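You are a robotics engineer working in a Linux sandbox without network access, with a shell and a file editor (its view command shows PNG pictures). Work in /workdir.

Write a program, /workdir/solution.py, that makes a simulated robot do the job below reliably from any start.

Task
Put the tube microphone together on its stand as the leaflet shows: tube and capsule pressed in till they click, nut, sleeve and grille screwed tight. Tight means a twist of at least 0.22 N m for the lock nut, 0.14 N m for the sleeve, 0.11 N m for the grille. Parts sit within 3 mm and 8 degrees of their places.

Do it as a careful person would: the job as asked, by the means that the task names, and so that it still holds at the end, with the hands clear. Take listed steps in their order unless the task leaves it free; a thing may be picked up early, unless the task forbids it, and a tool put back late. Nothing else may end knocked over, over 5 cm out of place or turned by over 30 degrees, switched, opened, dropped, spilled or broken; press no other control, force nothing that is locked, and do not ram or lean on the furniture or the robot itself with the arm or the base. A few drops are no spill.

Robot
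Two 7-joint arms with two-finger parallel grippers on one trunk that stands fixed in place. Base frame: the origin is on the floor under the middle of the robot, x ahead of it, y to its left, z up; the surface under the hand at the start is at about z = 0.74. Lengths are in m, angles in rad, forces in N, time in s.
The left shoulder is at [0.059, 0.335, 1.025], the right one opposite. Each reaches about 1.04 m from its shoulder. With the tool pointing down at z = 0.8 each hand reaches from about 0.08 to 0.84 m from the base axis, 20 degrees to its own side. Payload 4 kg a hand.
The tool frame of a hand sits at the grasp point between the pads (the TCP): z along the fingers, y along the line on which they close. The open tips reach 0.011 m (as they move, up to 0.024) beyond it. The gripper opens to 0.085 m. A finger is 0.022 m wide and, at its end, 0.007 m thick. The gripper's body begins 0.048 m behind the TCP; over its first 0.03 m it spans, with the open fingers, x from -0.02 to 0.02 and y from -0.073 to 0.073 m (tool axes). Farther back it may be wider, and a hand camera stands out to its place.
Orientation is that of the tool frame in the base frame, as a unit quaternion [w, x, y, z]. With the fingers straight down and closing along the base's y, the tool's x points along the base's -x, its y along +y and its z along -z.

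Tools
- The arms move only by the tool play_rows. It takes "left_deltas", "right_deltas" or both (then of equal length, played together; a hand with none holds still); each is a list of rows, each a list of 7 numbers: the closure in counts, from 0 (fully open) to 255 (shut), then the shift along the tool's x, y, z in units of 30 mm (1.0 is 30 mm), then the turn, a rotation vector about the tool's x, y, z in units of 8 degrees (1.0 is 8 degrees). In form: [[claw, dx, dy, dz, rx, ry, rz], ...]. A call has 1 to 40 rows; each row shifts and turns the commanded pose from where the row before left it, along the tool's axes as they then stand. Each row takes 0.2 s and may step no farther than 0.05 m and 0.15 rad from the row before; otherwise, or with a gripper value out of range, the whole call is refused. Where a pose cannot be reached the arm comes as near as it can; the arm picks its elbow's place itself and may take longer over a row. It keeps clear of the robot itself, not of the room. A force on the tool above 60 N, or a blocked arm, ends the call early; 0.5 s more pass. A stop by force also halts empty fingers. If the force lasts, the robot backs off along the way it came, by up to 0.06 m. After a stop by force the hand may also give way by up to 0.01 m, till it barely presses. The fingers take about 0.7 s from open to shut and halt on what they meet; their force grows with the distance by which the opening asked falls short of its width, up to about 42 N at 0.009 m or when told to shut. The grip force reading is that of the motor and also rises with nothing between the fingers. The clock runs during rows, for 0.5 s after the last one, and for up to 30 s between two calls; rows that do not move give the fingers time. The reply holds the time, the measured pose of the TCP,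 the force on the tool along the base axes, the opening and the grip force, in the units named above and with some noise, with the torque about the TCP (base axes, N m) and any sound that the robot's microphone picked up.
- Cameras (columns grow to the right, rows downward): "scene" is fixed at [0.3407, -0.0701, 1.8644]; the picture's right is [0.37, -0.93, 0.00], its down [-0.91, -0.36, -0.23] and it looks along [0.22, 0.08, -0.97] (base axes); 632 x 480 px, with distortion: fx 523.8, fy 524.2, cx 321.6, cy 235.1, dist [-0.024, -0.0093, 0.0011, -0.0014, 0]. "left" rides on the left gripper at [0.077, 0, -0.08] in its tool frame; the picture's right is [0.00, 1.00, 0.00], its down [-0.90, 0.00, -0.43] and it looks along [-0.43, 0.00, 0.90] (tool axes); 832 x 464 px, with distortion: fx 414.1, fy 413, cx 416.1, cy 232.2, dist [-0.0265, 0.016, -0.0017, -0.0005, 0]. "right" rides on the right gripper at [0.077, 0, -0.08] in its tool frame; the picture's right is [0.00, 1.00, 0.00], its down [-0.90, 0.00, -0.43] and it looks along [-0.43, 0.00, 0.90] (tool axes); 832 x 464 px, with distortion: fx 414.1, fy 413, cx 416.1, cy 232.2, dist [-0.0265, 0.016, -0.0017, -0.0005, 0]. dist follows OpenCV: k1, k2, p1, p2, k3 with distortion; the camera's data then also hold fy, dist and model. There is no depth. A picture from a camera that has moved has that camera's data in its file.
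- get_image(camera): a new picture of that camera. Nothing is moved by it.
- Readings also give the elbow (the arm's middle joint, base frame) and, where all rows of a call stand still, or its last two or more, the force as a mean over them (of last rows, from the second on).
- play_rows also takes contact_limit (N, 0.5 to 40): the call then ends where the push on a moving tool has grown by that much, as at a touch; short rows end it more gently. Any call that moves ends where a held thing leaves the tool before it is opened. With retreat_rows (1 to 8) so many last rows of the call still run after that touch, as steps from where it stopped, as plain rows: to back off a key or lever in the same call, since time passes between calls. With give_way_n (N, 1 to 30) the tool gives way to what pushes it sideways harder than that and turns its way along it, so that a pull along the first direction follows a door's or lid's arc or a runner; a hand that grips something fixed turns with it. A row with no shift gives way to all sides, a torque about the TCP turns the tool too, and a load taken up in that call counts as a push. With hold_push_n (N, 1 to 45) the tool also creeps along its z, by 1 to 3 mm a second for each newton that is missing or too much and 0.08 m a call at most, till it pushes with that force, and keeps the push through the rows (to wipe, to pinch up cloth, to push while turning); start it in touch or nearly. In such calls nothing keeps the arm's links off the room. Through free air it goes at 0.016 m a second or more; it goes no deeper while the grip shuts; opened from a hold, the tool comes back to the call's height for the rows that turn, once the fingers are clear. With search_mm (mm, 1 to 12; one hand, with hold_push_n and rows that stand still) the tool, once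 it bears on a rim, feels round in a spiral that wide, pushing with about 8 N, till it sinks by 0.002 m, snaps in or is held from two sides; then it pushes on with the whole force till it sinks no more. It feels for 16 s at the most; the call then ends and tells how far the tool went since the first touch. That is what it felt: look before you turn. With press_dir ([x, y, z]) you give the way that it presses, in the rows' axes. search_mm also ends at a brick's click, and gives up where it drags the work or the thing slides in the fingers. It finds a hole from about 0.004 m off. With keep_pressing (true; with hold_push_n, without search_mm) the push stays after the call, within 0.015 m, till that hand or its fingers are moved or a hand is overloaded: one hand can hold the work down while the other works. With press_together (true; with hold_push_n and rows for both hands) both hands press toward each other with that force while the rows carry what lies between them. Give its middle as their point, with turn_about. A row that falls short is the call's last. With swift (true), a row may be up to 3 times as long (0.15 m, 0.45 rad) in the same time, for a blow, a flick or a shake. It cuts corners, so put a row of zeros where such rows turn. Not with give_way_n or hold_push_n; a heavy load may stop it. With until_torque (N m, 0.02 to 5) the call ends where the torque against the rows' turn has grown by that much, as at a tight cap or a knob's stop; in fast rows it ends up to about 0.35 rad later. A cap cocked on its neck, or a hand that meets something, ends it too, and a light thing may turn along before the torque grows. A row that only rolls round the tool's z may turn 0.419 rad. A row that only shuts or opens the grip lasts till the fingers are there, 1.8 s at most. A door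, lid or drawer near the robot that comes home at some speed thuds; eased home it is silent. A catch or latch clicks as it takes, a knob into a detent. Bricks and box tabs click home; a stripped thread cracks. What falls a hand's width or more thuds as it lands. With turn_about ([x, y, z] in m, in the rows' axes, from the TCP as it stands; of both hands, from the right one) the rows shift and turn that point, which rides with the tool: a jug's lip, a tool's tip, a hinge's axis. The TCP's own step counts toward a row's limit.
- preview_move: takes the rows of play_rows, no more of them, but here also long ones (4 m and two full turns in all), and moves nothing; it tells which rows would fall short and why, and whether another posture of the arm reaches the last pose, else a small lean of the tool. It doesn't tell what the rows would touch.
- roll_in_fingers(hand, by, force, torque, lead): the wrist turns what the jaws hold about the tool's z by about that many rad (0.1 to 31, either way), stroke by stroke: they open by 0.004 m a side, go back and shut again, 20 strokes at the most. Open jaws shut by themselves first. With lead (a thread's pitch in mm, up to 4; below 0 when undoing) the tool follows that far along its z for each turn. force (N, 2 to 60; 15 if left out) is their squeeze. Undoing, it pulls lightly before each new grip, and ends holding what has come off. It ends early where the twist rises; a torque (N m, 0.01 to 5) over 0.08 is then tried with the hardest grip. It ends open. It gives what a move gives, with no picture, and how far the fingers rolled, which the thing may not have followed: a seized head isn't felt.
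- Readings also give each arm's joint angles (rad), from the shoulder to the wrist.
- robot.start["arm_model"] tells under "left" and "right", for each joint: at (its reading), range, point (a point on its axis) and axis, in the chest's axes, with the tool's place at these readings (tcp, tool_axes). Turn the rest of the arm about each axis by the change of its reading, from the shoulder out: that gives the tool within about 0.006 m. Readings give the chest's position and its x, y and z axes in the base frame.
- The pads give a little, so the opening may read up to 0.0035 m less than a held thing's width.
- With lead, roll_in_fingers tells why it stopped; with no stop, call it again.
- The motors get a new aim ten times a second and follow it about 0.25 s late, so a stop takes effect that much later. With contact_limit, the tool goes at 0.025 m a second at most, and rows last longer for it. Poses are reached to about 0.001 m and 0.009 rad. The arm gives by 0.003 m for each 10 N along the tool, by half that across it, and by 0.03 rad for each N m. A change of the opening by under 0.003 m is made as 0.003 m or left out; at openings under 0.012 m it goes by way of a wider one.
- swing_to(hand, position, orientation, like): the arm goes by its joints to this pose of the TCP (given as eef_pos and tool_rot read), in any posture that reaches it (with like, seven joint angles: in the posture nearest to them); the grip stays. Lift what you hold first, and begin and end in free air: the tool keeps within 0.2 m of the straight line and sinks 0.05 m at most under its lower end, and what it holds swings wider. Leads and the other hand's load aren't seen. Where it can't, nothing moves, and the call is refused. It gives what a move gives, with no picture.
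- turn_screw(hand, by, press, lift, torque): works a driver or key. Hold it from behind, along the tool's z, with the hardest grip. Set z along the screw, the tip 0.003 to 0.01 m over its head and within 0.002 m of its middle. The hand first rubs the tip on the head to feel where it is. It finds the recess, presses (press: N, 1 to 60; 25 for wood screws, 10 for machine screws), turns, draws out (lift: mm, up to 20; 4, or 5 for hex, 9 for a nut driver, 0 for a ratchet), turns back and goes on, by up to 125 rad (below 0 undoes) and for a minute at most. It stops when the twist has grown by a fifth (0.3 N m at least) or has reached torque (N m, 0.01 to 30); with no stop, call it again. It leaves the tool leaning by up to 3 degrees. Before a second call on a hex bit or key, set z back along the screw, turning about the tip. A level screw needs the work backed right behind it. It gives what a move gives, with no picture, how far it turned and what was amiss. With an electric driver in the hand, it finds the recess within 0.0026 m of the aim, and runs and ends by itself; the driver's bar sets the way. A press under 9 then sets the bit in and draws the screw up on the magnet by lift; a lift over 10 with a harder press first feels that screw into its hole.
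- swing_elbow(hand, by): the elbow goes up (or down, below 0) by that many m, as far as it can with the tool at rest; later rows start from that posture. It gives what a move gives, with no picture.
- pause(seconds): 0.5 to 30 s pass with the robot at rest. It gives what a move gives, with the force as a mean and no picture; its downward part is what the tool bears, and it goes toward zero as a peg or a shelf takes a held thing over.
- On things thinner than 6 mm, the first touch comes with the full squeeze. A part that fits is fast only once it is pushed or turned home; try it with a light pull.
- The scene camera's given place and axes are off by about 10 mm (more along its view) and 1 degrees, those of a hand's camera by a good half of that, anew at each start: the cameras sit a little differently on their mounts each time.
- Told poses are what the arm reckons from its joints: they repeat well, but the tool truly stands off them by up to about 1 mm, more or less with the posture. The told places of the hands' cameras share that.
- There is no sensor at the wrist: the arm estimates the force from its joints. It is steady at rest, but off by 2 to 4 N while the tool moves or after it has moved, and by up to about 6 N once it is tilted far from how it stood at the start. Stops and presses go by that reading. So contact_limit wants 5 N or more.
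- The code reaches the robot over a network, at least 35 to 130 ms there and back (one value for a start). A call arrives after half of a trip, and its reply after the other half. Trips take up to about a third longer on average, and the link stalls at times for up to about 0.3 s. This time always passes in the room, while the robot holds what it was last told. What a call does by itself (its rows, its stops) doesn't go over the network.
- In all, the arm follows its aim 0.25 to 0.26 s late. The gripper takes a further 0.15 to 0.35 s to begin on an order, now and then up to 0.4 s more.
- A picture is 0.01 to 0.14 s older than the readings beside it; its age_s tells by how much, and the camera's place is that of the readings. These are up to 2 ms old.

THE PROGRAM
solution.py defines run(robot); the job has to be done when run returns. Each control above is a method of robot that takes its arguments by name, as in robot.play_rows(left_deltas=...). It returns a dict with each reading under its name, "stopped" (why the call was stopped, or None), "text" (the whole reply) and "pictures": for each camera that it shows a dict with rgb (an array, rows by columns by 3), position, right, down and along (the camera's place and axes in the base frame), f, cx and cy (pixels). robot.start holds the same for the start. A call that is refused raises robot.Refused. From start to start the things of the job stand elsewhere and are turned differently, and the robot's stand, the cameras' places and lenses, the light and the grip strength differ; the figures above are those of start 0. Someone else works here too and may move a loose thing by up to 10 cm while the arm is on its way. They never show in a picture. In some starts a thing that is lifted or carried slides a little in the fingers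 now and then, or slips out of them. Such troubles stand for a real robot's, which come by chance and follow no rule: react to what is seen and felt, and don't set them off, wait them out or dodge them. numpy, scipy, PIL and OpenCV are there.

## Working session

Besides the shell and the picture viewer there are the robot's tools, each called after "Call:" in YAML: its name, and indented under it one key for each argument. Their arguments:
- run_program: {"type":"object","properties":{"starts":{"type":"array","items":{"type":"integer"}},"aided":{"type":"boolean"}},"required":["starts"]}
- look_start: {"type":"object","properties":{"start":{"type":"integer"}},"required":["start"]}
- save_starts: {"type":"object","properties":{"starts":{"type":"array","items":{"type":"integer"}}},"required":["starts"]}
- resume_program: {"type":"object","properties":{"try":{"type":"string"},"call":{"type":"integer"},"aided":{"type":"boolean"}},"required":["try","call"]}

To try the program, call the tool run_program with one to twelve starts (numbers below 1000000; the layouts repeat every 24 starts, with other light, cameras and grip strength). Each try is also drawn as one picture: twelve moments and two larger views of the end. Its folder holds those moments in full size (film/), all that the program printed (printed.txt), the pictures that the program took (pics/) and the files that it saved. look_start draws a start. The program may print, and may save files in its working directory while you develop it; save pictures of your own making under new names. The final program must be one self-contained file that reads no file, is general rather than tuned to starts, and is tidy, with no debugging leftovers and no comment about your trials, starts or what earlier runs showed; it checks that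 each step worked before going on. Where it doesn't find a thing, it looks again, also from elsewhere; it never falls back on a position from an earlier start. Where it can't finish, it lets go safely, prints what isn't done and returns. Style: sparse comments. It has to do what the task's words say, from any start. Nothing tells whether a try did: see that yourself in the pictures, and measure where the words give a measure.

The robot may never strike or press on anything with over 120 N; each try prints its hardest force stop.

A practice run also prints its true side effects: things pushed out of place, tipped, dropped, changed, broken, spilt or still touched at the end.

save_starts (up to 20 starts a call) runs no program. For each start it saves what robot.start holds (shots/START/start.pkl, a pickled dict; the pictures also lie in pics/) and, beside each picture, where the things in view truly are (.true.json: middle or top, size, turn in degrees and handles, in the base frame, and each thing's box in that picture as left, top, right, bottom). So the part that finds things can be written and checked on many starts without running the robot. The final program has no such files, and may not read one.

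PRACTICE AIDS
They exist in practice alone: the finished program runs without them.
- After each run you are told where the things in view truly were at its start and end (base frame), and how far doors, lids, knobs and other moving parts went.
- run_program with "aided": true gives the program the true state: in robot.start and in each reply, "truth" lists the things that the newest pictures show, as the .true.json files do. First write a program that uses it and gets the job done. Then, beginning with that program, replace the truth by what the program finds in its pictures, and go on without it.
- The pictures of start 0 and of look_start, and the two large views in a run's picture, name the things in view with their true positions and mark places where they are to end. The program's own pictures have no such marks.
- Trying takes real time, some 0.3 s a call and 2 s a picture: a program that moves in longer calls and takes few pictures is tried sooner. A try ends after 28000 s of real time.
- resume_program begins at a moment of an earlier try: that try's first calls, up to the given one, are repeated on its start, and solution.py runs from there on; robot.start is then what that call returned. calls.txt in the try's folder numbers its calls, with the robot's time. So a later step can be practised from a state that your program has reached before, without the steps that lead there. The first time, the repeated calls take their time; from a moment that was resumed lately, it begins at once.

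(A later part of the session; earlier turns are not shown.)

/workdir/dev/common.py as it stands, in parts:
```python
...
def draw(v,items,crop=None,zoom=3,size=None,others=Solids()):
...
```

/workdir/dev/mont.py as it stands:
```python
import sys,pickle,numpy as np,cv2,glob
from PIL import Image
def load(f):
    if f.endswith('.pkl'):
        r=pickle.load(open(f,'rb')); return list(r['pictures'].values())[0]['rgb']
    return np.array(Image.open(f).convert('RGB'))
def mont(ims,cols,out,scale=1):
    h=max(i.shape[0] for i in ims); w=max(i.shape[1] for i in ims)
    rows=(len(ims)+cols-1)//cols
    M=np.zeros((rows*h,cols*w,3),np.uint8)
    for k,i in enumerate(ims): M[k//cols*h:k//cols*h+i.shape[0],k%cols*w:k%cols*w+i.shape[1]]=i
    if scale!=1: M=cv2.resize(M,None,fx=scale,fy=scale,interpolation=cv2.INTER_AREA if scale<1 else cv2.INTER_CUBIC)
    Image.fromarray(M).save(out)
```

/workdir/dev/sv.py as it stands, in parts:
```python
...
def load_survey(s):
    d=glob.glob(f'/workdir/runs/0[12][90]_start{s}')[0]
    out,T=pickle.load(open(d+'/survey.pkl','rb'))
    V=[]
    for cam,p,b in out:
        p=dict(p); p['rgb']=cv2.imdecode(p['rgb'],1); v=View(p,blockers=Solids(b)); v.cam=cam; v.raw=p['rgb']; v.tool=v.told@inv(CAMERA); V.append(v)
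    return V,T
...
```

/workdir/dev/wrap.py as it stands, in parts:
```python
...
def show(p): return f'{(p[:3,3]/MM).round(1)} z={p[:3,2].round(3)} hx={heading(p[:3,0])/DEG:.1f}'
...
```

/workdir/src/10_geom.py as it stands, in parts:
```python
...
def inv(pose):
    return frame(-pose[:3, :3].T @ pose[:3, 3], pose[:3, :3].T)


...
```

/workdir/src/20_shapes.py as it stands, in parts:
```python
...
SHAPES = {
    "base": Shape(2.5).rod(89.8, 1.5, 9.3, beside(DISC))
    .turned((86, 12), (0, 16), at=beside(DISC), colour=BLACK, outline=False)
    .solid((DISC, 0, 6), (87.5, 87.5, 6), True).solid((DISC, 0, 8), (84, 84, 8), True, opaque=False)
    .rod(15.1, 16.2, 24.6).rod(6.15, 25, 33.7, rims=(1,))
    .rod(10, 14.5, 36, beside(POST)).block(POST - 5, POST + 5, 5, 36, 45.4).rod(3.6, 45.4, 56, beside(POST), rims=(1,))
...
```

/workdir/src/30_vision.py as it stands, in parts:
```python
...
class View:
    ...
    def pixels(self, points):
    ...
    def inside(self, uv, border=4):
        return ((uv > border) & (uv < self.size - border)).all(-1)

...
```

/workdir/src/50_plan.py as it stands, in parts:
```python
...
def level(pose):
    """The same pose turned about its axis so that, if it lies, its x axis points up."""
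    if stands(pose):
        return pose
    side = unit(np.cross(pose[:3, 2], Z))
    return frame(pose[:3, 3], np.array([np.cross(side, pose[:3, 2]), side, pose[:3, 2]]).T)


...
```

```bash
cd /workdir && cat src/60_job.py; cat dev/wrap.py; cat dev/build.py dev/names.py dev/sub.py; cat dev/t5.py dev/t7.py dev/sv.py
```

```text
# ---------------------------------------------------------------- the job

def balls_on(name):
    """Small balls (x, y, z, radius) spread over a part's surface."""
    points = np.vstack([SHAPES[name].edges, SHAPES[name].skin])[:, :3]
    points = points[np.unique(np.round(points / 0.02), axis=0, return_index=True)[1]]
    return np.c_[points, np.full(len(points), 4 * MM)]


class Job:
    def __init__(self, robot):
        self.robot, self.bench = robot, Bench()
        self.hands = [Hand(robot, side) for side in HANDS]
        self.hands[0].other, self.hands[1].other = self.hands[::-1]
        self.parked = set()

    # ------------------------------------------------------------ getting about

    def obstacles(self, hand, *without):
        return self.bench.hulls(*without) + ROOM + hand.other.solids() + hand.other.camera_solid()

    def park(self, hand):
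        if hand.side not in self.parked:
            place = (0.27, 0.52 if hand.side == "left" else -0.52, 1.1)
            tools = np.array([frame(place, turn(Z * angle) @ DOWN) for angle in ROUND[::3]])
            cost, postures = hand.rate(tools[:, None], ROOM)
            hand.travel(tools[cost.argmin()], postures[cost.argmin()], self.obstacles(hand))
            self.parked.add(hand.side)

    def go(self, hand, tool, posture):
        self.park(hand.other)
        self.parked.discard(hand.side)
        hand.travel(tool, posture, self.obstacles(hand))

    def look(self, hand, move):
        self.go(hand, move.tool, move.posture)
        return hand.picture()

    # ------------------------------------------------------------ seeing

    def fit(self, name, pose, views, spread, about=None, without=(), reaches=(3, 2, 2, 1.5, 1.5)):
        return refine(self.bench.shape(name), pose, views, spread, about, self.bench.screens(name, *without), reaches)

    def calibrate(self, hand):
        """Learns from three views of the base how the hand's camera sits."""
        views = []
        for tilts in ((0, 15, 25), (0, 15, 25), (35, 45)):
            middle = apply(self.bench.poses["base"], (DISC * MM, 0, 0.02))
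            moves = rate_looks(hand, self.bench, middle, 0.23, tilts, ("base",))
            for move, view in itertools.product(moves, views):
                move.cost += 1.5 * (np.pi - apart(move.tool, view.tool)[1]) / len(views)
            views.append(self.look(hand, cheapest(moves)))
        hand.mount, self.bench.poses["base"], support = calibrate(views, self.bench.poses["base"])
        return views, support

    def fit_loose(self, name, views, reach):
        pose, shape, screens = self.bench.poses[name], self.bench.shape(name), self.bench.screens(name)
        middle = apply(pose, Z * PARTS[name].length / 2) if name in PARTS else pose[:3, 3]
        turns = is_lying(pose) or name in ("base", *KEYED)
        poses = turned_about(pose, middle, np.array([-6, -3, 0, 3, 6]) * DEG if turns else [0])
        pose = seek(shape, poses, views, grid(reach, MM), screens)[0]
        tilt = 0.02 if name == "filter" else 1e-4
        spread = (0.004, 0.004, 0.0005, tilt, tilt, 0.08 if turns else 1e-4)
        self.bench.poses[name], support = self.fit(name, pose, views, spread, frame(middle))
        return support

    def fit_held(self, hand, name, view):
        """How a part sits in the fingers: it may have slid between the pads, and perhaps tipped."""
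        pivot = frame(Z * (fingertip(hand.width) - PARTS[name].bite / 2))
        shifts, screens = grid(8 * MM, 0.8 * MM, view.tool[:3, [0, 2]].T), self.bench.screens(name)
        fits = []
        for tips, loose in (([0], 0.002), ([-16, -12, -8, -4, 4, 8, 12, 16], 0.03)):
            poses = [view.tool @ pivot @ spin(Y, tip * DEG) @ inv(pivot) @ hand.held for tip in tips]
            pose = seek(SHAPES[name], poses, [view], shifts, screens, most=400)[0]
            fits.append(self.fit(name, pose, [view], (0.002, 2e-4, 0.002, 0.004, loose, 0.004), view.tool @ pivot))
        pose, support = fits[int(fits[1][1] > 1.2 * fits[0][1] + 0.01)]
        return inv(view.tool) @ pose, support

    # ------------------------------------------------------------ handling

    def pick(self, hand, name, move, squeeze):
        part, poses = PARTS[name], self.bench.poses
        resting = level if is_lying(poses[name]) else np.array
        grasp = inv(resting(poses[name])) @ move.tool
        hand.grip(OPEN)
        self.go(hand, backed(move.tool, STAND_OFF), move.posture)
        views = [hand.picture()]
        self.fit_loose(name, views, 6 * MM)
        hand.move(backed(resting(poses[name]) @ grasp, 0.04))
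        views.append(hand.picture())
        self.fit_loose(name, views, MM)
        hand.grip(move.opening)
        tool = resting(poses[name]) @ grasp
        stopped = hand.slide(tool, contact_limit=8)
        if stopped:
            raise Trouble(f"the hand touched something on its way to the {name}")
        hand.move(tool, within=0.8 * MM)
        hand.grip(2 * part.radius - squeeze)
        if abs(hand.width + MM - 2 * part.radius) > 4 * MM:
            raise Trouble(f"the fingers did not shut on the {name}")
        hand.held = inv(hand.pose) @ poses.pop(name)
        hand.held[1, 3] -= apply(hand.held, Z * part.low)[1]
        self.gripped(hand, name)
        balls = balls_on(name)
        hand.load = np.c_[apply(hand.held, balls[:, :3]), balls[:, 3]]
        hand.move(raised(hand.pose, 0.05), step=0.012, within=4 * MM)

    def hover(self, hand, name, move, rise):
        """Brings the held part over its seat, looks, and gives the tool pose at which it is seated."""
        part, poses = PARTS[name], self.bench.poses
        self.go(hand, raised(move.tool, rise), move.posture)
        views = []
        for height in (part.sinks + 0.012, part.sinks + 0.003):
            view = hand.picture()
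            hand.held = self.fit_held(hand, name, view)[0]
            view.blockers += SHAPES[name].solids.at(view.tool @ hand.held)
            views.append(view)
            poses["base"] = self.fit("base", poses["base"], views, (5e-4, 5e-4, 2e-4, 1e-4, 1e-4, 0.002))[0]
            tool = self.seating(name, hand, move.tool)
            hand.move(raised(tool, height), step=0.012, within=0.8 * MM)
        return tool

    def seating(self, name, hand, near):
        """The tool pose, near a given one, at which the held part is on its seat."""
        seat = self.bench.seat(name)
        angle = heading((inv(seat) @ near @ hand.held)[:3, 0])
        if name in KEYED:
            angle = min(KEYED[name], key=lambda option: abs(wrapped(option - angle)))
        return seat @ spin(Z, angle) @ inv(hand.held)

    def release(self, hand, name, opening):
        self.bench.fitted[name] = PARTS[name].seat
        hand.grip(opening)
        hand.load = np.zeros((0, 4))
        hand.move(backed(hand.pose, 0.05), within=5 * MM)

# ================= dev harness
import pickle, base64, time as _time, os
np.set_printoptions(suppress=True, linewidth=200, precision=4)
class Spy:
    def __init__(self, robot, n=0):
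        self._r = robot; self.start = robot.start; self.Refused = robot.Refused; self.n = n; self.f = open('log.txt', 'w'); self.loud = False
    def __getattr__(self, name):
        def call(**k):
            short = {a: (f'{len(b)} rows claw {b[-1][0]:.0f} sum {np.sum(b,0)[1:].round(2)}' if a.endswith('deltas') else np.round(b, 3).tolist() if isinstance(b, list) else b) for a, b in k.items() if a != 'like'}
            try: r = getattr(self._r, name)(**k)
            except self.Refused as e:
                self.f.write(f'REFUSED {name} {short} {e}\n'); self.f.flush(); raise
            self.n += 1
            h = k.get('hand') or ('left' if 'left_deltas' in k else 'right' if 'right_deltas' in k else None)
            line = f'#{self.n} {name} ' + ' '.join(f'{b}' if a.endswith('deltas') or a in ('hand', 'camera') else f'{a}={b}' for a, b in short.items() if name != 'swing_to' or a == 'hand')
            if 'time' in r: line += f' t={r["time"]}'
            if h: line += f' pos={r[h+"_eef_pos"]} F={r[h+"_wrist_force"]} T={r[h+"_wrist_torque"]} w={r[h+"_gripper_width"]} g={r[h+"_gripper_force"]}'
            extra = [l for l in r['text'].split('\n') if l and not l.startswith(('left_', 'right_', 'time:', 'chest')) and 'joints allow' not in l] if name != 'get_image' else []
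            other = {a: b for a, b in r.items() if not a.startswith(('left_', 'right_', 'chest')) and a not in ('time', 'text', 'pictures', 'taken', 'truth', 'stopped') and 'joints allow' not in a and b}
            line += f' | {extra} {list(other)}' if extra or other else ''
            self.f.write(line + '\n'); self.f.flush()
            if self.loud: print(line)
            return r
        return call
def say(*a):
    print(*a); SPY.f.write('  ' + ' '.join(map(str, a)) + '\n'); SPY.f.flush()
def show(p): return f'{(p[:3,3]/MM).round(1)} z={p[:3,2].round(3)} hx={heading(p[:3,0])/DEG:.1f}'
def overlay(tag, views, items, others=Solids(), size=480):
    ims = []
    for v in views:
        im = (255*(np.clip(v.rgb, 0, 255)/255.)**0.6).astype(np.uint8)
        U = [v.outline(s, p, others)[1] for s, p in items]; allu = np.vstack(U)
        if len(allu) == 0: allu = np.array([[0, 0], v.size])
        c = (allu.min(0)+allu.max(0))/2; r = (allu.max(0)-allu.min(0)).max()/2*1.1+12; zoom = size/2/r; o = c-r
        im = cv2.warpAffine(im, np.array([[zoom, 0, -o[0]*zoom], [0, zoom, -o[1]*zoom]]), (size, size), flags=cv2.INTER_CUBIC)
        for u in U:
            for a in u: cv2.circle(im, tuple(int(t) for t in np.round((a-o)*zoom*16)), 10, (0, 255, 0), -1, cv2.LINE_AA, 4)
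        cv2.putText(im, f'{SPY.n} {tag}', (4, 16), 0, 0.55, (255, 255, 0), 1, cv2.LINE_AA)
        ims.append(im)
    overlay.k += 1
    cv2.imwrite(f'ov_{SPY.n:03d}_{overlay.k:03d}_{tag}.jpg', ims[-1][..., ::-1])
overlay.k = 0
_fit = Job.fit
def fit(self, name, pose, views, *a, **k):
    new, sup = _fit(self, name, pose, views, *a, **k)
    SPY.f.write(f'  fit {name} {show(new)} moved {((new[:3,3]-pose[:3,3])/MM).round(2)} {apart(new,pose)[1]/DEG:.1f} sup {sup:.2f}\n')
    overlay(name, views[-1:], [(self.bench.shape(name), new)], self.bench.screens(name))
    return new, sup
Job.fit = fit
def checkpoint(job, tag, **more):
    job.hands[0].call('pause', seconds=0.5)
    keep = lambda d: {k: v for k, v in d.items() if k not in ('robot', 'other', 'reading', 'hands', 'bench', 'chain')}
    pickle.dump(dict(job=keep(vars(job)), bench=vars(job.bench), hands=[keep(vars(h)) for h in job.hands], chains=[vars(h.chain) for h in job.hands], n=SPY.n, more=more), open(f'state_{SPY.n:03d}_{tag}.pkl', 'wb'))
    say(f'checkpoint {tag} at call {SPY.n}')
def restore(robot):
    global SPY
    s = pickle.loads(base64.b64decode(STATE)); SPY = Spy(robot, s['n'])
    job = Job.__new__(Job); vars(job).update(s['job']); job.robot = SPY; job.bench = Bench(); vars(job.bench).update(s['bench']); job.hands = []
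    for d, c in zip(s['hands'], s['chains']):
        h = Hand.__new__(Hand); vars(h).update(d); h.robot = SPY; h.reading = robot.start; 'aim' in d or h.lose_aim(); h.chain = Chain.__new__(Chain); vars(h.chain).update(c); job.hands.append(h)
    job.hands[0].other, job.hands[1].other = job.hands[::-1]
    job.more = s['more']
    return job
def begin(robot):
    global SPY
    if STATE: return restore(robot)
    SPY = Spy(robot); return Job(SPY)
def truth(job, *names, cam='scene'):
    r = job.robot.get_image(camera=cam)
    say('TRUTH', *[f"{t['name']} {t['centre']} yaw {t['yaw']} tilt {t['tilt']} ft {t.get('foot_top_z')};" for t in (r.get('truth') or {} if isinstance(r.get('truth'), list) else (r.get('truth') or {}).get('things', [])) if any(n in t['name'] for n in names)])
def inbase(job, hand): return show(inv(job.bench.poses['base']) @ hand.pose @ hand.held)
import sys,glob,base64
src=''.join(open(f).read() for f in sorted(glob.glob('/workdir/src/*.py')))
if len(sys.argv)>1:
    st=[a for a in sys.argv[1:] if a.endswith('.pkl')]
    src+=f'\nSTATE={base64.b64encode(open(st[0],"rb").read()) if st else None!r}\n'+open('/workdir/dev/wrap.py').read()
    for a in sys.argv[1:]:
        if a.endswith('.py'): src+='\n'+open(a).read()
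compile(src,'solution.py','exec')
open('/workdir/solution.py','w').write(src)
NAMES={'stand base':'base','rubber ring':'ring','shock mount':'mount','microphone body':'body','pop filter':'filter','lock nut':'nut','vacuum tube':'tube','sleeve':'sleeve','capsule':'capsule','grille':'grille','parts holder':'holder'}
def _P(x,y,z,yaw=0): return frame((x,y,z),turn(Z*yaw*DEG))
def truth_pose(t,flip=0):
    n=NAMES[t['name']]; x,y,z=t['centre']; a=t['yaw']
    if n=='base': return _P(x,y,TABLE,a+90)@frame(-X*DISC*MM)
    if n=='mount': return _P(x,y,TABLE,a+90)@frame(-X*MOUNT_MID*MM)
    if n=='filter': return _P(x,y,0.744,a+90)
    if n=='holder': return _P(x,y,TABLE,a+90)@frame(X*70*MM)
    if t['tilt']<45: return _P(x,y,TABLE,a)
    return _P(x,y,z,a+LYAW+180*flip)@spin(Y,90*DEG)@frame(-Z*PARTS[n].length/2)
MOUNT_MID=16; LYAW=0
def sub(f,a,b):
    f='/workdir/'+f; s=open(f).read(); assert s.count(a)==1,(f,a,s.count(a)); open(f,'w').write(s.replace(a,b))
def between(f,a,b,new):
    f='/workdir/'+f; s=open(f).read(); assert s.count(a)==1,(f,a,s.count(a)); i=s.index(a); j=s.index(b,i+1) if b else len(s); open(f,'w').write(s[:i]+new+s[j:])
from sv import *
R=pickle.load(open('sv_truth.pkl','rb'))
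def rests(n):
    if n in ('base','holder','leaflet','mount'): return [(np.eye(4),True)]
    p=PARTS[n]
    if n in ('ring','nut','body'): return [(np.eye(4),False)]
    return [(frame(Z*p.radius)@spin(Y,90*DEG),True)]
LOOK={'base':([BLACK],.06),'holder':([WOOD],.035),'leaflet':([PALE],.06),'sleeve':([TEAL],.023),'ring':([RED],.012),'mount':([BLACK],.03),'body':([BRASS],.018),'grille':([GREY],.022),'capsule':([BRASS],.012),'tube':([GREY],.012),'nut':([PALE],.012)}
for s in map(int,sys.argv[1:]):
    V,T=load_survey(s); V=V[:6]; mounts,poses=R[s]; B=Bench(); line=f'{s}'
    for v in V: v.mount=mounts[v.cam]; v.table=v.table_colour()
    for n,(c,patch) in LOOK.items():
        t0=time.time()
        p,sup,col=hunt(SHAPES[n],rests(n),V,B.screens(),c,patch)
        if p is None: line+=f' | {n} NONE'; continue
        B.poses[n]=p; m=extent(SHAPES[n])[0]
        if n=='holder': B.poses['filter']=shifted(p,Z*0.004)
        d=norm(apply(p,m)-apply(poses[n],m))/MM; ax=2 if n in('sleeve','grille','capsule','tube','ring','nut','body') else 0; a=np.degrees(np.arccos(np.clip(p[:3,ax]@poses[n][:3,ax],-1,1)))
        line+=f' | {n[:4]} {sup:.2f} {col:.2f} {time.time()-t0:.0f}s'+(f' **{d:.0f}mm {a:.0f}d' if d>4 or a>6 else '')
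    print(line,flush=True); pickle.dump(B.poses,open(f"found_{s}.pkl","wb"))
from sv import *
class Mock:
    class Refused(Exception): pass
def mock(s):
    r=Mock(); r.start=pickle.load(open(f'/workdir/shots/{s%24}/start.pkl','rb')); return r
GR={'nut':(3*MM,9*MM),'sleeve':(60*MM,10*MM),'grille':(20*MM,10*MM)}
if __name__=='__main__':
  for s in map(int,sys.argv[1:]):
    job=Job(mock(s)); B=job.bench; B.poses=pickle.load(open(f'found_{s}.pkl','rb')); B.missing=set(); line=f'{s} L{s%24}'; t0=time.time()
    for n in PARTS:
        plan=plan_transfer(job.hands,B,n,[])
        if plan.cost>2.3:
            line+=f' | {n[:4]} {plan.cost:.1f}'+(f' {plan.hand.side[0]}{plan.grasp.key} ({plan.pick.cost:.1f}+{plan.place.cost:.1f})' if np.isfinite(plan.cost) else '')
            if plan.cost>3:
                p=plan_shift(job.hands,B,n,[]); line+=f' shift {p.cost:.1f}'+(f' {p.hand.side[0]}{p.grasp.key} ({p.pick.cost:.1f}+{p.place.cost:.1f})' if np.isfinite(p.cost) else '')
        B.poses.pop(n); B.fitted[n]=PARTS[n].seat
        if n in GR:
            p=plan_strokes(job.hands,B,n,*GR[n]); line+=f' [{n[:3]} {p.cost:.1f} {p.hand.side[0]}{p.grasp.key} {p.place:.1f}]'
    print(line,f'{time.time()-t0:.0f}s',flush=True)
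from common import *
exec(open('/workdir/dev/names.py').read())
def load_survey(s):
    d=glob.glob(f'/workdir/runs/0[12][90]_start{s}')[0]
    out,T=pickle.load(open(d+'/survey.pkl','rb'))
    V=[]
    for cam,p,b in out:
        p=dict(p); p['rgb']=cv2.imdecode(p['rgb'],1); v=View(p,blockers=Solids(b)); v.cam=cam; v.raw=p['rgb']; v.tool=v.told@inv(CAMERA); V.append(v)
    return V,T
if __name__=='__main__':
    V,T=load_survey(sys.argv[1]); print(list(T), T['sleeve'])
    mont([v.raw for v in V[:6]],2,'/workdir/pics/a.png',1)
```

```bash
cd /workdir && cat dev/exp5.py dev/exp6.py dev/exp7.py | head -260; ls runs | tail -50; cat dev/common.py
```

```text
def orient(job, name):
    B = job.bench; mid = apply(B.poses[name], Z * PARTS[name].length / 2); hand = job.hands[int(mid[1] < 0)]
    hand.grip(OPEN); v = job.look(hand, cheapest(rate_looks(hand, B, mid, 0.22, (0, 15, 30), (name,))))
    B.poses[name], s = seek(SHAPES[name], turned_about(B.poses[name], mid, np.arange(72) * 5 * DEG), [v], grid(0.004, 0.001), B.screens(name))
    job.fit_loose(name, [v], MM)
TN = {v: k for k, v in NAMES.items()}
def gripped(self, hand, name):
    h, s = self.fit_held(hand, name, hand.picture()); say('gripped', show(hand.held), '| seen', show(h), round(s, 2))
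Job.gripped = gripped
def extra(r): return [l[:90] for l in r['text'].split('\n') if l and not l.startswith(('left_', 'right_', 'time', 'chest')) and 'joints' not in l]
def search(job, hand, force):
    r = hand.play([np.zeros(6)] * 3, hold_push_n=force, press_dir=(-hand.pose[2, :3]).tolist(), search_mm=4)
    say('searched', force, inbase(job, hand), hand.read('wrist_force'), extra(r))
def press(job, hand, force):
    hand.slide(raised(hand.pose, -force / 1200), step=0.001, contact_limit=force)
    say('pressed', force, inbase(job, hand), hand.read('wrist_force'), extra(hand.reading))
def lower(job, hand, tool, limit=6):
    hand.slide(raised(tool, -0.006), step=0.0015, contact_limit=limit)
    say('lowered', inbase(job, hand), hand.read('wrist_force'), extra(hand.reading))
    return hand.pose[2, 3] - tool[2, 3]
def seen(job, hand, name):
    hand.grip(OPEN); v = hand.picture()
    p = seek(SHAPES[name], [job.bench.pose(name)], [v], grid(0.02, 0.0007, (Z,)), job.bench.screens(name), most=400)[0]
    p, s = job.fit(name, p, [v], (.0005, .0005, .003, .01, .01, .02))
    say('seen', name, show(inv(job.bench.poses['base']) @ p), round(s, 2)); truth(job, TN[name], 'base', cam=hand.side)
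SCREW = {'nut': (56 + 3, 0.3), 'sleeve': (81.5 + 60, 0.2), 'grille': (160 + 22, 0.17)}
def screw(job, name):
    B = job.bench; part = PARTS[name]; hand = job.hands[0]; z, torque = SCREW[name]
    at = lambda a: B.poses['base'] @ frame((part.seat[0, 3], 0, z * MM)) @ spin(Z, a) @ frame(axes=DOWN) @ frame(-Z * fingertip(2 * part.radius))
    tools = np.array([at(a) for a in ROUND]); paths = np.stack([backed(tools, 0.07), tools], 1)
    cost, q = hand.rate(paths, B.hulls()); k = cost.argmin()
    hand.grip(OPEN); job.go(hand, paths[k, 0], q[k]); v = hand.picture(); job.fit_loose('base', [v], 3 * MM)
    hand.grip(2 * part.radius + 0.012); hand.slide(at(ROUND[k]), contact_limit=8); hand.move(at(ROUND[k]), within=0.6 * MM)
    checkpoint(job, 'screw_' + name)
    for k in range(6):
        r = hand.call('roll_in_fingers', hand='left', by=20, force=20, torque=torque, lead=1.25); hand.lose_aim(); hand.claw = int(255 * (1 - hand.width / OPEN))
        say('rolled', r.get('fingers rolled'), r.get('strokes'), r['stopped'], hand.pose[2, 3]); truth(job, TN[name], 'base', 'body', cam='left')
        if r['stopped']: break
    hand.move(backed(hand.pose, 0.07))
def run(robot):
    job = begin(robot); B = job.bench
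    for name in PARTS:
        if name in B.fitted: continue
        rise = PARTS[name].sinks + 0.04
        cost, hand, lean, pick, place = plan_transfer(job.hands, B, name, B.poses[name], B.seat(name), rise)
        say('==', name, round(cost, 2), hand.side, round(lean / DEG))
        if name == 'tube':
            hand.grip(OPEN); v = job.look(hand, cheapest(rate_looks(hand, B, apply(B.poses['base'], Z * 0.06), 0.2, (30, 45), ('base',)))); job.fit_loose('base', [v], 3 * MM)
        job.pick(hand, name, pick, 0.003 if name == 'ring' else 0.012)
        tool = job.hover(hand, name, place, rise)
        say('held', show(hand.held), hand.width)
        checkpoint(job, 'hover_' + name, tool=tool, opening=place.opening, side=hand.side)
        left = lower(job, hand, tool)
        if left > PARTS[name].sinks - 0.002 and name != 'body': search(job, hand, 9)
        for f in (10, 15, 20, 25, 30, 35) if name in ('tube', 'capsule') else (): press(job, hand, f)
        job.release(hand, name, place.opening)
        seen(job, hand, name)
        checkpoint(job, 'set_' + name)
        if name == STOP: return
        if name in SCREW: screw(job, name); seen(job, job.hands[0], name)
STOP = ''
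def extra(r): return [l[:70] for l in r['text'].split('\n') if l and not l.startswith(('left_', 'right_', 'time', 'chest')) and 'joints' not in l]
def yaws(job):
    r = job.robot.get_image(camera='left'); T = r['truth']; T = T if isinstance(T, list) else T['things']
    d = {t['name'].split()[-1]: (t['yaw'], t['foot_top_z'][0]) for t in T}
    return f"body {d.get('body')} sleeve {d.get('sleeve')} base {d.get('base')} rel {(d['sleeve'][0] - d['body'][0]) % 360 if 'body' in d else None}"
def run(robot):
    job = begin(robot); hand = job.hands[0]
    say(hand.posture, hand.chain.limits[6], yaws(job))
    def rows(claw, n, rz=0, dz=0): return [[claw, 0, 0, dz, 0, 0, rz / (8 * DEG)]] * n
    def play(r, **k):
        a = hand.call('play_rows', left_deltas=r, **k); say('   ', a['time'], a['left_eef_pos'], a['left_wrist_force'], a['left_wrist_torque'], round(hand.posture[6], 2), extra(a)); return a
    op = 90; home = hand.pose; q = hand.posture
    for t in (0.02, 0.04, 0.07, 0.1, 0.14):
        for sg in (1, -1): say('air', t); play(rows(op, 12, sg * 0.05), until_torque=t)
    for F, t in ((10, .08), (10, .12), (10, .16), (15, .12), (15, .16), (15, .2), (20, .16), (20, .2), (20, .25), (25, .2), (25, .25), (25, .3), (30, .3), (30, .4)):
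        hand.swing([home], [q]); hand.call('play_rows', left_deltas=rows(255, 1))
        play(rows(255, 8) + rows(255, 12, 0.05), hold_push_n=F, until_torque=t)
        say('F', F, t, yaws(job))
        hand.call('play_rows', left_deltas=rows(op, 1))
STATIONS = {"left": [(0.42, 0.42), (0.64, 0.42), (0.62, 0.14)], "right": [(0.40, 0.08), (0.42, -0.22), (0.64, -0.2)]}
def run(robot):
    job = begin(robot); B = job.bench; out = []; T = {}
    slab = Solids.one(frame((0.7, 0.1, 0.85)), (0.4, 0.7, 0.11))
    job.obstacles = lambda hand: slab + ROOM + hand.other.solids() + hand.other.camera_solid()
    def snap(cam, blockers):
        r = job.robot.get_image(camera=cam); p = dict(r['pictures'][cam]); p['rgb'] = cv2.imencode('.png', p['rgb'])[1]
        t = r['truth']; T.update({x['name']: x for x in (t if isinstance(t, list) else t['things'])})
        out.append((cam, p, blockers.rows))
    for hand in job.hands:
        for x, y in STATIONS[hand.side]:
            tool = frame((x, y, 1.04), DOWN); c, q = hand.rate(tool[None, None], ROOM)
            job.go(hand, tool, q[0]); snap(hand.side, hand.solids() + hand.other.solids() + hand.other.camera_solid())
    job.park(job.hands[1]); snap('scene', job.hands[0].solids() + job.hands[1].solids())
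    pickle.dump((out, T), open('survey.pkl', 'wb'))
002_start1
004_start0
005_start18
006_start0
007_start18
008_start18
009_start18
010_start18
011_start18
012_start18
013_start18
014_start18
015_start18
016_start18
017_start18
018_start18
019_start100
019_start101
019_start102
019_start103
019_start104
019_start105
019_start106
019_start107
019_start108
019_start109
019_start110
019_start111
020_start112
020_start113
020_start114
020_start115
020_start116
020_start117
020_start118
020_start119
020_start120
020_start121
020_start122
020_start123
import glob,pickle,sys,os,time,json
for _f in sorted(glob.glob('/workdir/src/*.py')): exec(compile(open(_f).read(),_f,'exec'))
sys.path.insert(0,'/workdir/dev')
from mont import mont
np.set_printoptions(suppress=True,linewidth=200,precision=4)
def oldviews(d,h):
    x=np.load(d+'/he.npy'); out=[]
    for f in sorted(glob.glob(f'{d}/snap*{h}.pkl')):
        l,r=pickle.load(open(f,'rb')); v=View(r['pictures'][h],nudge(x)); v.reading=l; v.raw=r['pictures'][h]['rgb']; out.append(v)
    return out
def draw(v,items,crop=None,zoom=3,size=None,others=Solids()):
    im=(255*(np.clip(v.rgb,0,255)/255.)**0.6).astype(np.uint8)
    U=[v.outline(s,p,others)[1] for s,p in items]
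    allu=np.vstack(U+[np.zeros((0,2))])
    if crop is None: 
        if len(allu)==0: allu=np.array([[0,0],v.size])
        c=(allu.min(0)+allu.max(0))/2; r=(allu.max(0)-allu.min(0)).max()/2*1.1+8; crop=(c[0]-r,c[1]-r,2*r,2*r)
    if size: zoom=size/crop[2]
    A=np.array([[zoom,0,-crop[0]*zoom],[0,zoom,-crop[1]*zoom]],float)
    im=cv2.warpAffine(im,A,(int(round(crop[2]*zoom)),int(round(crop[3]*zoom))),flags=cv2.INTER_CUBIC)
    for k,u in enumerate(U):
        for a in u: cv2.circle(im,tuple(int(t) for t in np.round((a-crop[:2])*zoom*16)),12,[(0,255,0),(255,0,255),(0,255,255),(255,255,0)][k%4],-1,cv2.LINE_AA,4)
    return im
def P(x,y,z,yaw=0): return frame((x,y,z),turn(Z*yaw*DEG))
def lying(name,x,y,yaw,r,mid): return P(x,y,TABLE+r*MM,yaw)@spin(Y,90*DEG)@frame((0,0,-mid*MM))
from PIL import Image
def rundir(r): return glob.glob(f'/workdir/runs/{r}*')[0]
def runview(r,n,mount=np.eye(4),cam=None):
    f=glob.glob(f'{rundir(r)}/pics/{n:03d}_{cam or "*"}.png')[0]; d=json.load(open(f[:-3]+'json')); d['rgb']=np.array(Image.open(f).convert('RGB'))
    v=View(d,mount); v.tool=v.told@inv(CAMERA); v.raw=d['rgb']; return v
def state(r,tag): return pickle.load(open(glob.glob(f'{rundir(r)}/state_*{tag}.pkl')[-1],'rb'))
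def show(p): return f'{(p[:3,3]/MM).round(2)} z={p[:3,2].round(3)} hx={heading(p[:3,0])/DEG:.1f}'
def runview(r,n,mount=np.eye(4),cam=None):
    d=rundir(r); calls=[int(l.split()[0][1:]) for l in open(d+'/log.txt') if l.startswith('#') and 'get_image' in l]
    F=sorted(f for f in glob.glob(d+'/pics/*.png') if not os.path.basename(f).startswith('000_')); F.sort(key=lambda f:int(os.path.basename(f).split('_')[0]))
    f=F[len(F)-len(calls)+calls.index(n)]; d=json.load(open(f[:-3]+'json')); d['rgb']=np.array(Image.open(f).convert('RGB'))
    v=View(d,mount); v.tool=v.told@inv(CAMERA); v.raw=d['rgb']; return v
```

View /workdir/start0/pics/000_scene.png

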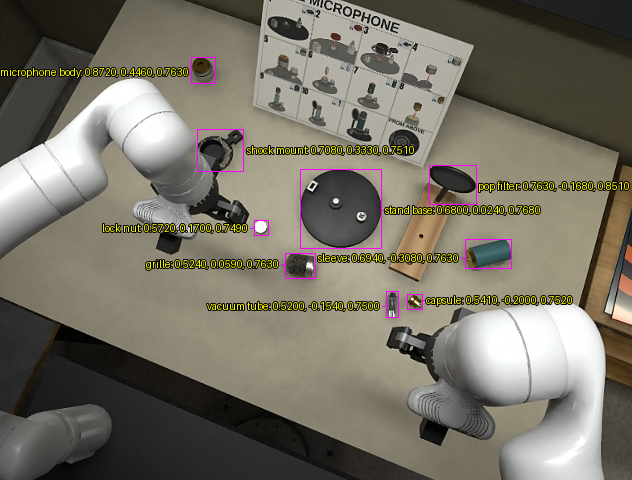

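```bash
cd /workdir && for r in 016 017 018; do echo == $r; cut -c1-190 runs/${r}_start18/printed.txt | tail -32; done; ls runs/01[2-8]_start18/*.pkl
```

```text
== 016
[ 0.208  0.545 -0.284  1.627  0.175  0.998  2.325] [-3.0543  3.0543] body (-33.0, 0.78) sleeve (85.0, 0.822) base (90.0, 0.74) rel 118.0
Traceback (most recent call last):
  File "solution.py", line 1265, in run
    play(rows(op, 6, (-1.25 - hand.posture[6]) / 6))
    ~~~~^^^^^^^^^^^^^^^^^^^^^^^^^^^^^^^^^^^^^^^^^^^^
  File "solution.py", line 1263, in play
    a = hand.call('play_rows', left_deltas=r, **k); say('   ', a['time'], a['left_eef_pos'], a['left_wrist_force'], a['left_wrist_torque'], round(hand.posture[6], 2), extra(a)); return a
  File "solution.py", line 652, in call
    self.reading = self.other.reading = getattr(self.robot, control)(**arguments)
                                        ~~~~~~~~~~~~~~~~~~~~~~~~~~~~^^^^^^^^^^^^^
  File "solution.py", line 1178, in call
    try: r = getattr(self._r, name)(**k)
             ~~~~~~~~~~~~~~~~~~~~~~^^^^^
Refused: row 1 steps farther than a row can; nothing moved
== 017
    633.8 [0.4949, 0.1477, 0.9065] [1.0, -0.5, -1.2] [0.03, 0.21, 0.01] -0.07 []
8 body (126.0, 0.78) sleeve (-102.0, 0.818) base (90.0, 0.74) rel 132.0
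    643.2 [0.4947, 0.1479, 0.9063] [-0.4, -0.5, -0.4] [0.09, -0.05, -0.03] -0.08 []
9 body (-10.0, 0.78) sleeve (122.0, 0.818) base (90.0, 0.74) rel 132.0
    652.9 [0.4953, 0.1478, 0.9062] [0.1, 0.1, -1.7] [0.05, 0.1, 0.04] -0.08 []
10 body (-150.0, 0.78) sleeve (-19.0, 0.818) base (90.0, 0.74) rel 131.0
    662.7 [0.4954, 0.1485, 0.906] [-0.6, -0.7, -1.0] [0.02, -0.04, 0.06] -0.09 []
11 body (70.0, 0.78) sleeve (-160.0, 0.818) base (90.0, 0.74) rel 130.0
    666.1 [0.4953, 0.1476, 0.9059] [-2.1, -0.5, 4.8] [0.18, -0.02, 0.05] -0.1 []
    669.3 [0.4954, 0.1478, 0.9059] [-1.2, 0.2, 4.4] [0.09, 0.02, 0.1] 0.42 []
F 5 body (35.0, 0.78) sleeve (166.0, 0.818) base (90.0, 0.74) rel 131.0
    671.0 [0.4953, 0.1478, 0.906] [-0.5, -0.5, -1.3] [0.08, 0.01, 0.1] 0.42 []
    672.9 [0.4957, 0.148, 0.9061] [-0.1, -0.1, -0.7] [0.02, -0.04, 0.16] -0.1 []
checkpoint F5 at call 245
    677.3 [0.4958, 0.1475, 0.9059] [-2.5, 0.1, 10.2] [0.12, 0.08, 0.15] -0.1 []
    680.5 [0.4957, 0.1473, 0.9057] [-2.5, 0.4, 11.3] [0.12, 0.06, 0.17] 0.42 []
F 10 body (4.0, 0.78) sleeve (132.0, 0.818) base (90.0, 0.74) rel 128.0
    682.1 [0.4956, 0.1473, 0.9058] [-0.6, -0.9, -1.3] [0.2, -0.07, 0.11] 0.42 []
    684.1 [0.4954, 0.1475, 0.9059] [-0.4, -1.0, -1.2] [0.21, -0.02, 0.01] -0.1 []
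checkpoint F10 at call 252
    688.5 [0.496, 0.1469, 0.9054] [-5.1, 2.2, 20.2] [0.17, 0.02, 0.05] -0.1 []
    691.7 [0.4967, 0.146, 0.9005] [-2.0, 0.1, 18.9] [0.15, 0.36, -0.07] 0.42 []
F 20 body (-9.0, 0.78) sleeve (109.0, 0.818) base (90.0, 0.74) rel 118.0
    693.4 [0.4974, 0.1462, 0.9006] [0.8, -1.0, -0.9] [0.14, 0.23, -0.08] 0.42 []
    695.3 [0.4977, 0.1462, 0.9006] [-1.1, -0.3, -1.3] [0.03, -0.12, 0.01] -0.09 []
checkpoint F20 at call 259
    699.9 [0.4994, 0.145, 0.8954] [-4.9, 1.9, 29.3] [0.31, 0.15, -0.01] -0.09 []
    703.1 [0.4988, 0.144, 0.8924] [-6.3, 2.3, 30.2] [-0.21, 0.38, 0.27] 0.41 []
F 30 body (-36.0, 0.78) sleeve (81.0, 0.818) base (90.0, 0.74) rel 117.0
    705.2 [0.4987, 0.1441, 0.8928] [0.4, 0.1, 0.4] [-0.01, 0.1, 0.14] 0.41 []
    707.1 [0.499, 0.1438, 0.8929] [0.5, -1.4, -1.0] [0.23, 0.18, 0.09] -0.1 []
checkpoint F30 at call 266
== 018
air 0.14
    694.6 [0.4954, 0.1484, 0.9059] [1.5, -1.4, -1.2] [0.15, 0.15, -0.06] 0.64 []
air 0.14
    697.6 [0.4954, 0.1484, 0.9063] [0.3, -0.7, -0.5] [0.03, 0.07, 0.12] 0.12 []
    703.1 [0.4962, 0.1479, 0.9063] [0.5, -1.2, -0.1] [0.11, 0.16, 0.01] -0.08 ['stopped in row 10 (left hand): the torque grew by the amount asked; th']
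F 10 0.08 body (34.0, 0.78) sleeve (165.0, 0.818) base (90.0, 0.74) rel 131.0
    709.4 [0.4961, 0.1474, 0.906] [-0.3, -0.5, -1.6] [-0.02, -0.04, 0.0] -0.08 ['stopped in row 10 (left hand): the torque grew by the amount asked; th']
F 10 0.12 body (33.0, 0.78) sleeve (164.0, 0.818) base (90.0, 0.74) rel 131.0
    719.6 [0.4957, 0.1473, 0.9063] [-2.5, -1.6, 11.7] [0.12, 0.36, 0.16] 0.42 []
F 10 0.16 body (1.0, 0.78) sleeve (130.0, 0.818) base (90.0, 0.74) rel 129.0
    727.7 [0.4957, 0.1473, 0.9063] [-1.3, -1.0, -1.0] [0.09, 0.01, -0.14] -0.09 ['stopped in row 10 (left hand): the torque grew by the amount asked; th']
F 15 0.12 body (0.0, 0.78) sleeve (129.0, 0.818) base (90.0, 0.74) rel 129.0
    733.8 [0.4958, 0.1475, 0.9063] [-0.2, -0.5, -0.5] [0.0, 0.11, -0.1] -0.08 ['stopped in row 10 (left hand): the torque grew by the amount asked; th']
F 15 0.16 body (1.0, 0.78) sleeve (128.0, 0.818) base (90.0, 0.74) rel 127.0
    740.2 [0.4956, 0.1469, 0.9065] [0.1, -2.2, 0.4] [0.19, 0.15, 0.05] -0.09 ['stopped in row 10 (left hand): the torque grew by the amount asked; th']
F 15 0.2 body (1.0, 0.78) sleeve (127.0, 0.818) base (90.0, 0.74) rel 126.0
    746.6 [0.4958, 0.1467, 0.9053] [-0.4, 0.1, -0.4] [-0.06, 0.1, -0.08] -0.07 ['stopped in row 11 (left hand): the torque grew by the amount asked; th']
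F 20 0.16 body (2.0, 0.78) sleeve (125.0, 0.818) base (90.0, 0.74) rel 123.0
    753.1 [0.4959, 0.1469, 0.906] [-0.5, -1.0, -0.1] [0.09, 0.12, 0.02] -0.08 ['stopped in row 11 (left hand): the torque grew by the amount asked; th']
F 20 0.2 body (2.0, 0.78) sleeve (123.0, 0.818) base (90.0, 0.74) rel 121.0
    759.7 [0.4957, 0.147, 0.9059] [-0.8, -0.6, -1.7] [0.05, 0.11, -0.03] -0.05 ['stopped in row 11 (left hand): the torque grew by the amount asked; th']
F 20 0.25 body (2.0, 0.78) sleeve (120.0, 0.818) base (90.0, 0.74) rel 118.0
    766.6 [0.497, 0.1469, 0.9001] [-1.5, 0.0, -1.2] [-0.03, -0.01, 0.07] -0.09 ['stopped in row 10 (left hand): the torque grew by the amount asked; th']
F 25 0.2 body (1.0, 0.78) sleeve (119.0, 0.818) base (90.0, 0.74) rel 118.0
    774.0 [0.4968, 0.1469, 0.9001] [-0.9, -1.0, 1.8] [0.24, 0.05, 0.07] -0.1 ['stopped in row 10 (left hand): the torque grew by the amount asked; th']
F 25 0.25 body (1.0, 0.78) sleeve (118.0, 0.818) base (90.0, 0.74) rel 117.0
    780.7 [0.4969, 0.1466, 0.9011] [-0.9, 0.2, -0.5] [0.07, 0.08, 0.06] -0.08 ['stopped in row 10 (left hand): the torque grew by the amount asked; th']
F 25 0.3 body (-1.0, 0.78) sleeve (117.0, 0.818) base (90.0, 0.74) rel 118.0
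    787.3 [0.4973, 0.1463, 0.9011] [-0.9, -0.8, -0.7] [0.09, 0.2, 0.07] -0.07 ['stopped in row 11 (left hand): the torque grew by the amount asked; th']
F 30 0.3 body (-1.0, 0.78) sleeve (117.0, 0.818) base (90.0, 0.74) rel 118.0
    797.6 [0.4977, 0.1448, 0.88] [-2.1, -1.3, 24.5] [-0.03, 0.4, 0.1] 0.4 []
F 30 0.4 body (-24.0, 0.78) sleeve (94.0, 0.818) base (90.0, 0.74) rel 118.0
runs/012_start18/state_087_hover_nut.pkl
runs/012_start18/state_099_screw_nut.pkl
runs/012_start18/state_110_done_nut.pkl
runs/012_start18/state_125_hover_body.pkl
runs/012_start18/state_132_done_body.pkl
runs/014_start18/state_126_hover_body.pkl
runs/014_start18/state_137_set_body.pkl
runs/014_start18/state_161_hover_tube.pkl
runs/014_start18/state_172_set_tube.pkl
runs/014_start18/state_194_hover_sleeve.pkl
runs/014_start18/state_201_set_sleeve.pkl
runs/015_start18/state_160_hover_tube.pkl
runs/015_start18/state_173_set_tube.pkl
runs/015_start18/state_194_hover_sleeve.pkl
runs/015_start18/state_201_set_sleeve.pkl
runs/015_start18/state_212_screw_sleeve.pkl
runs/015_start18/state_247_hover_capsule.pkl
runs/015_start18/state_260_set_capsule.pkl
runs/015_start18/state_282_hover_grille.pkl
runs/015_start18/state_289_set_grille.pkl
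runs/015_start18/state_297_screw_grille.pkl
runs/015_start18/state_330_hover_filter.pkl
runs/015_start18/state_338_set_filter.pkl
runs/017_start18/state_245_F5.pkl
runs/017_start18/state_252_F10.pkl
runs/017_start18/state_259_F20.pkl
runs/017_start18/state_266_F30.pkl
```

```bash
cd /workdir/dev && cat t8.py | head -30; python3 - <<'E'
from sv import *
V,T=load_survey(110)
P=pickle.load(open('found_110.pkl','rb'))
for n in P: print(n, show(inv(P['holder'])@level(P[n])))
print(show(P['holder']), show(P['capsule']))
ims=[draw(v,[(SHAPES['capsule'],P['capsule'])],crop=(*(v.pixels(P['capsule'][:3,3])-130),260,260),size=400) for v in V[:6] if v.inside(v.pixels(P['capsule'][:3,3]))]
mont(ims,3,'/workdir/pics/a.png',1)
E
grep -h "left the tool\|thud" ../runs/*/log.txt | cut -c1-260 | head
```

```text
from t7 import *
def sketch(B,centre,r=0.13,size=440,extra=()):
    im=np.full((size,size,3),235,np.uint8); f=lambda p: np.c_[(centre[1]-p[:,1])/r*size/2+size/2,(centre[0]-p[:,0])/r*size/2+size/2]
    for k,n in enumerate(B.names(())):
        s=SHAPES[n]; p=apply(B.pose(n),np.vstack([s.edges,s.skin])[:,:3])
        for u,z in zip(f(p),p[:,2]):
            if 0<=u[0]<size and 0<=u[1]<size: im[int(u[1]),int(u[0])]=(0,0,0) if z<0.80 else (200,0,200)
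        if n in PARTS:
            a,b=f(apply(B.pose(n),[[0,0,0],[0,0,PARTS[n].length]])); cv2.arrowedLine(im,tuple(a.astype(int)),tuple(b.astype(int)),(255,0,0),1)
    return im
if __name__=='__main__':
  ims=[]
  for s,name in ((102,'capsule'),(110,'capsule'),(116,'capsule'),(121,'capsule'),(106,'tube'),(112,'tube'),(103,'tube'),(119,'tube'),(108,'sleeve'),(101,'sleeve'),(104,'filter'),(101,'filter')):
    job=Job(mock(s)); B=job.bench; B.poses=pickle.load(open(f'found_{s}.pkl','rb'))
    for n in PARTS:
        if n==name: break
        B.poses.pop(n); B.fitted[n]=PARTS[n].seat
    pose=B.poses[name]; lying=is_lying(pose); print(s,name,pose[:2,3].round(3))
    for hand in job.hands:
        row=''
        for lean in np.array([-120,-105,-90,-75,-60,-45,45,60,75,90,105,120])*DEG:
            picks=rate_picks(hand,B,name,level(pose),lean,[0 if lean>0 else np.pi]) if lying else rate_picks(hand,B,name,pose,lean,ROUND)
            places=rate_places(hand,B,name,B.seat(name),PARTS[name].grasp(lean,lying),ROUND,PARTS[name].sinks+0.04)
            row+=f' {lean/DEG:.0f}:{cheapest(picks).cost:.1f}/{cheapest(places).cost:.1f}'
        print('  ',hand.side[0],row.replace('inf','-'))
    im=sketch(B,pose[:3,3] if name!='filter' else B.seat(name)[:3,3],0.13 if name!='filter' else 0.35); cv2.putText(im,f'{s} {name}',(4,18),0,0.6,(0,120,0),2); im[:,0]=0; im[0]=0; ims.append(im)
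  mont(ims,4,'/workdir/pics/a.png')
base [-161.97  254.44   -0.77] z=[ 0. -0.  1.] hx=95.6
holder [0. 0. 0.] z=[-0. -0.  1.] hx=0.0
filter [-0.  0.  4.] z=[-0. -0.  1.] hx=0.0
leaflet [ 84.07 277.2   -1.8 ] z=[-0. -0.  1.] hx=-0.2
sleeve [ -5.73 -96.82  21.59] z=[ 0.23  -0.973  0.   ] hx=155.3
ring [-141.03  549.58   -1.47] z=[-0.  0.  1.] hx=-0.0
mount [-22.88 525.29  -4.88] z=[-0.  0.  1.] hx=-77.2
body [-370.35  346.02   -1.8 ] z=[-0.  0.  1.] hx=-0.0
grille [ 14.48 180.72  22.21] z=[-0.162 -0.987  0.   ] hx=157.0
capsule [-50.51  44.55  11.14] z=[-0.918  0.397 -0.   ] hx=153.0
tube [-39.52  80.51   9.67] z=[-0.949  0.316 -0.   ] hx=152.2
nut [-21.6  628.09  -3.15] z=[-0.  0.  1.] hx=-0.0
[ 749.22 -180.24  741.52] z=[ 0. -0.  1.] hx=0.0 [ 698.7  -135.7   752.65] z=[-0.918  0.397 -0.   ] hx=-19.0
#43 play_rows 3 rows claw 180 sum [0. 0. 0. 0. 0. 0.] hold_push_n=6 press_dir=[0.161, -0.003, 0.987] search_mm=4 t=93.6 pos=[0.4962, 0.1512, 0.7957] F=[-0.2, -0.6, 1.5] T=[0.21, -0.05, 0.06] w=0.0264 g=10.6 | ['the left tool went since the first touch: [-0.001
  pressed 6 [ 0.4 -0.4 25.4] z=[ 0.002 -0.002  1.   ] hx=119.6 [-0.2 -0.6  1.5] ['the left tool went since the first touch: [-0.001, 0.0003, -0.0054]', 'stopped in row 3 (left hand): the held thing left the tool; the commanded pose is now the measured one']
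#83 swing_to left t=152.8 pos=[0.5109, 0.1539, 0.8946] F=[0.0, -1.3, 0.0] T=[0.23, -0.01, -0.04] w=0.0212 g=0.2 | ['heard: thud', 'stopped (left hand): the held thing left the tool; the commanded pose is now the measured one'] ['heard', 'stopped (left hand)']
#255 play_rows 1 rows claw 141 sum [0. 0. 0. 0. 0. 0.] t=971.7 pos=[0.4993, 0.1649, 0.9265] F=[1.3, 3.1, 0.3] T=[0.01, 0.05, -0.04] w=0.038 g=0.2 | ['heard: thud'] ['heard']
```

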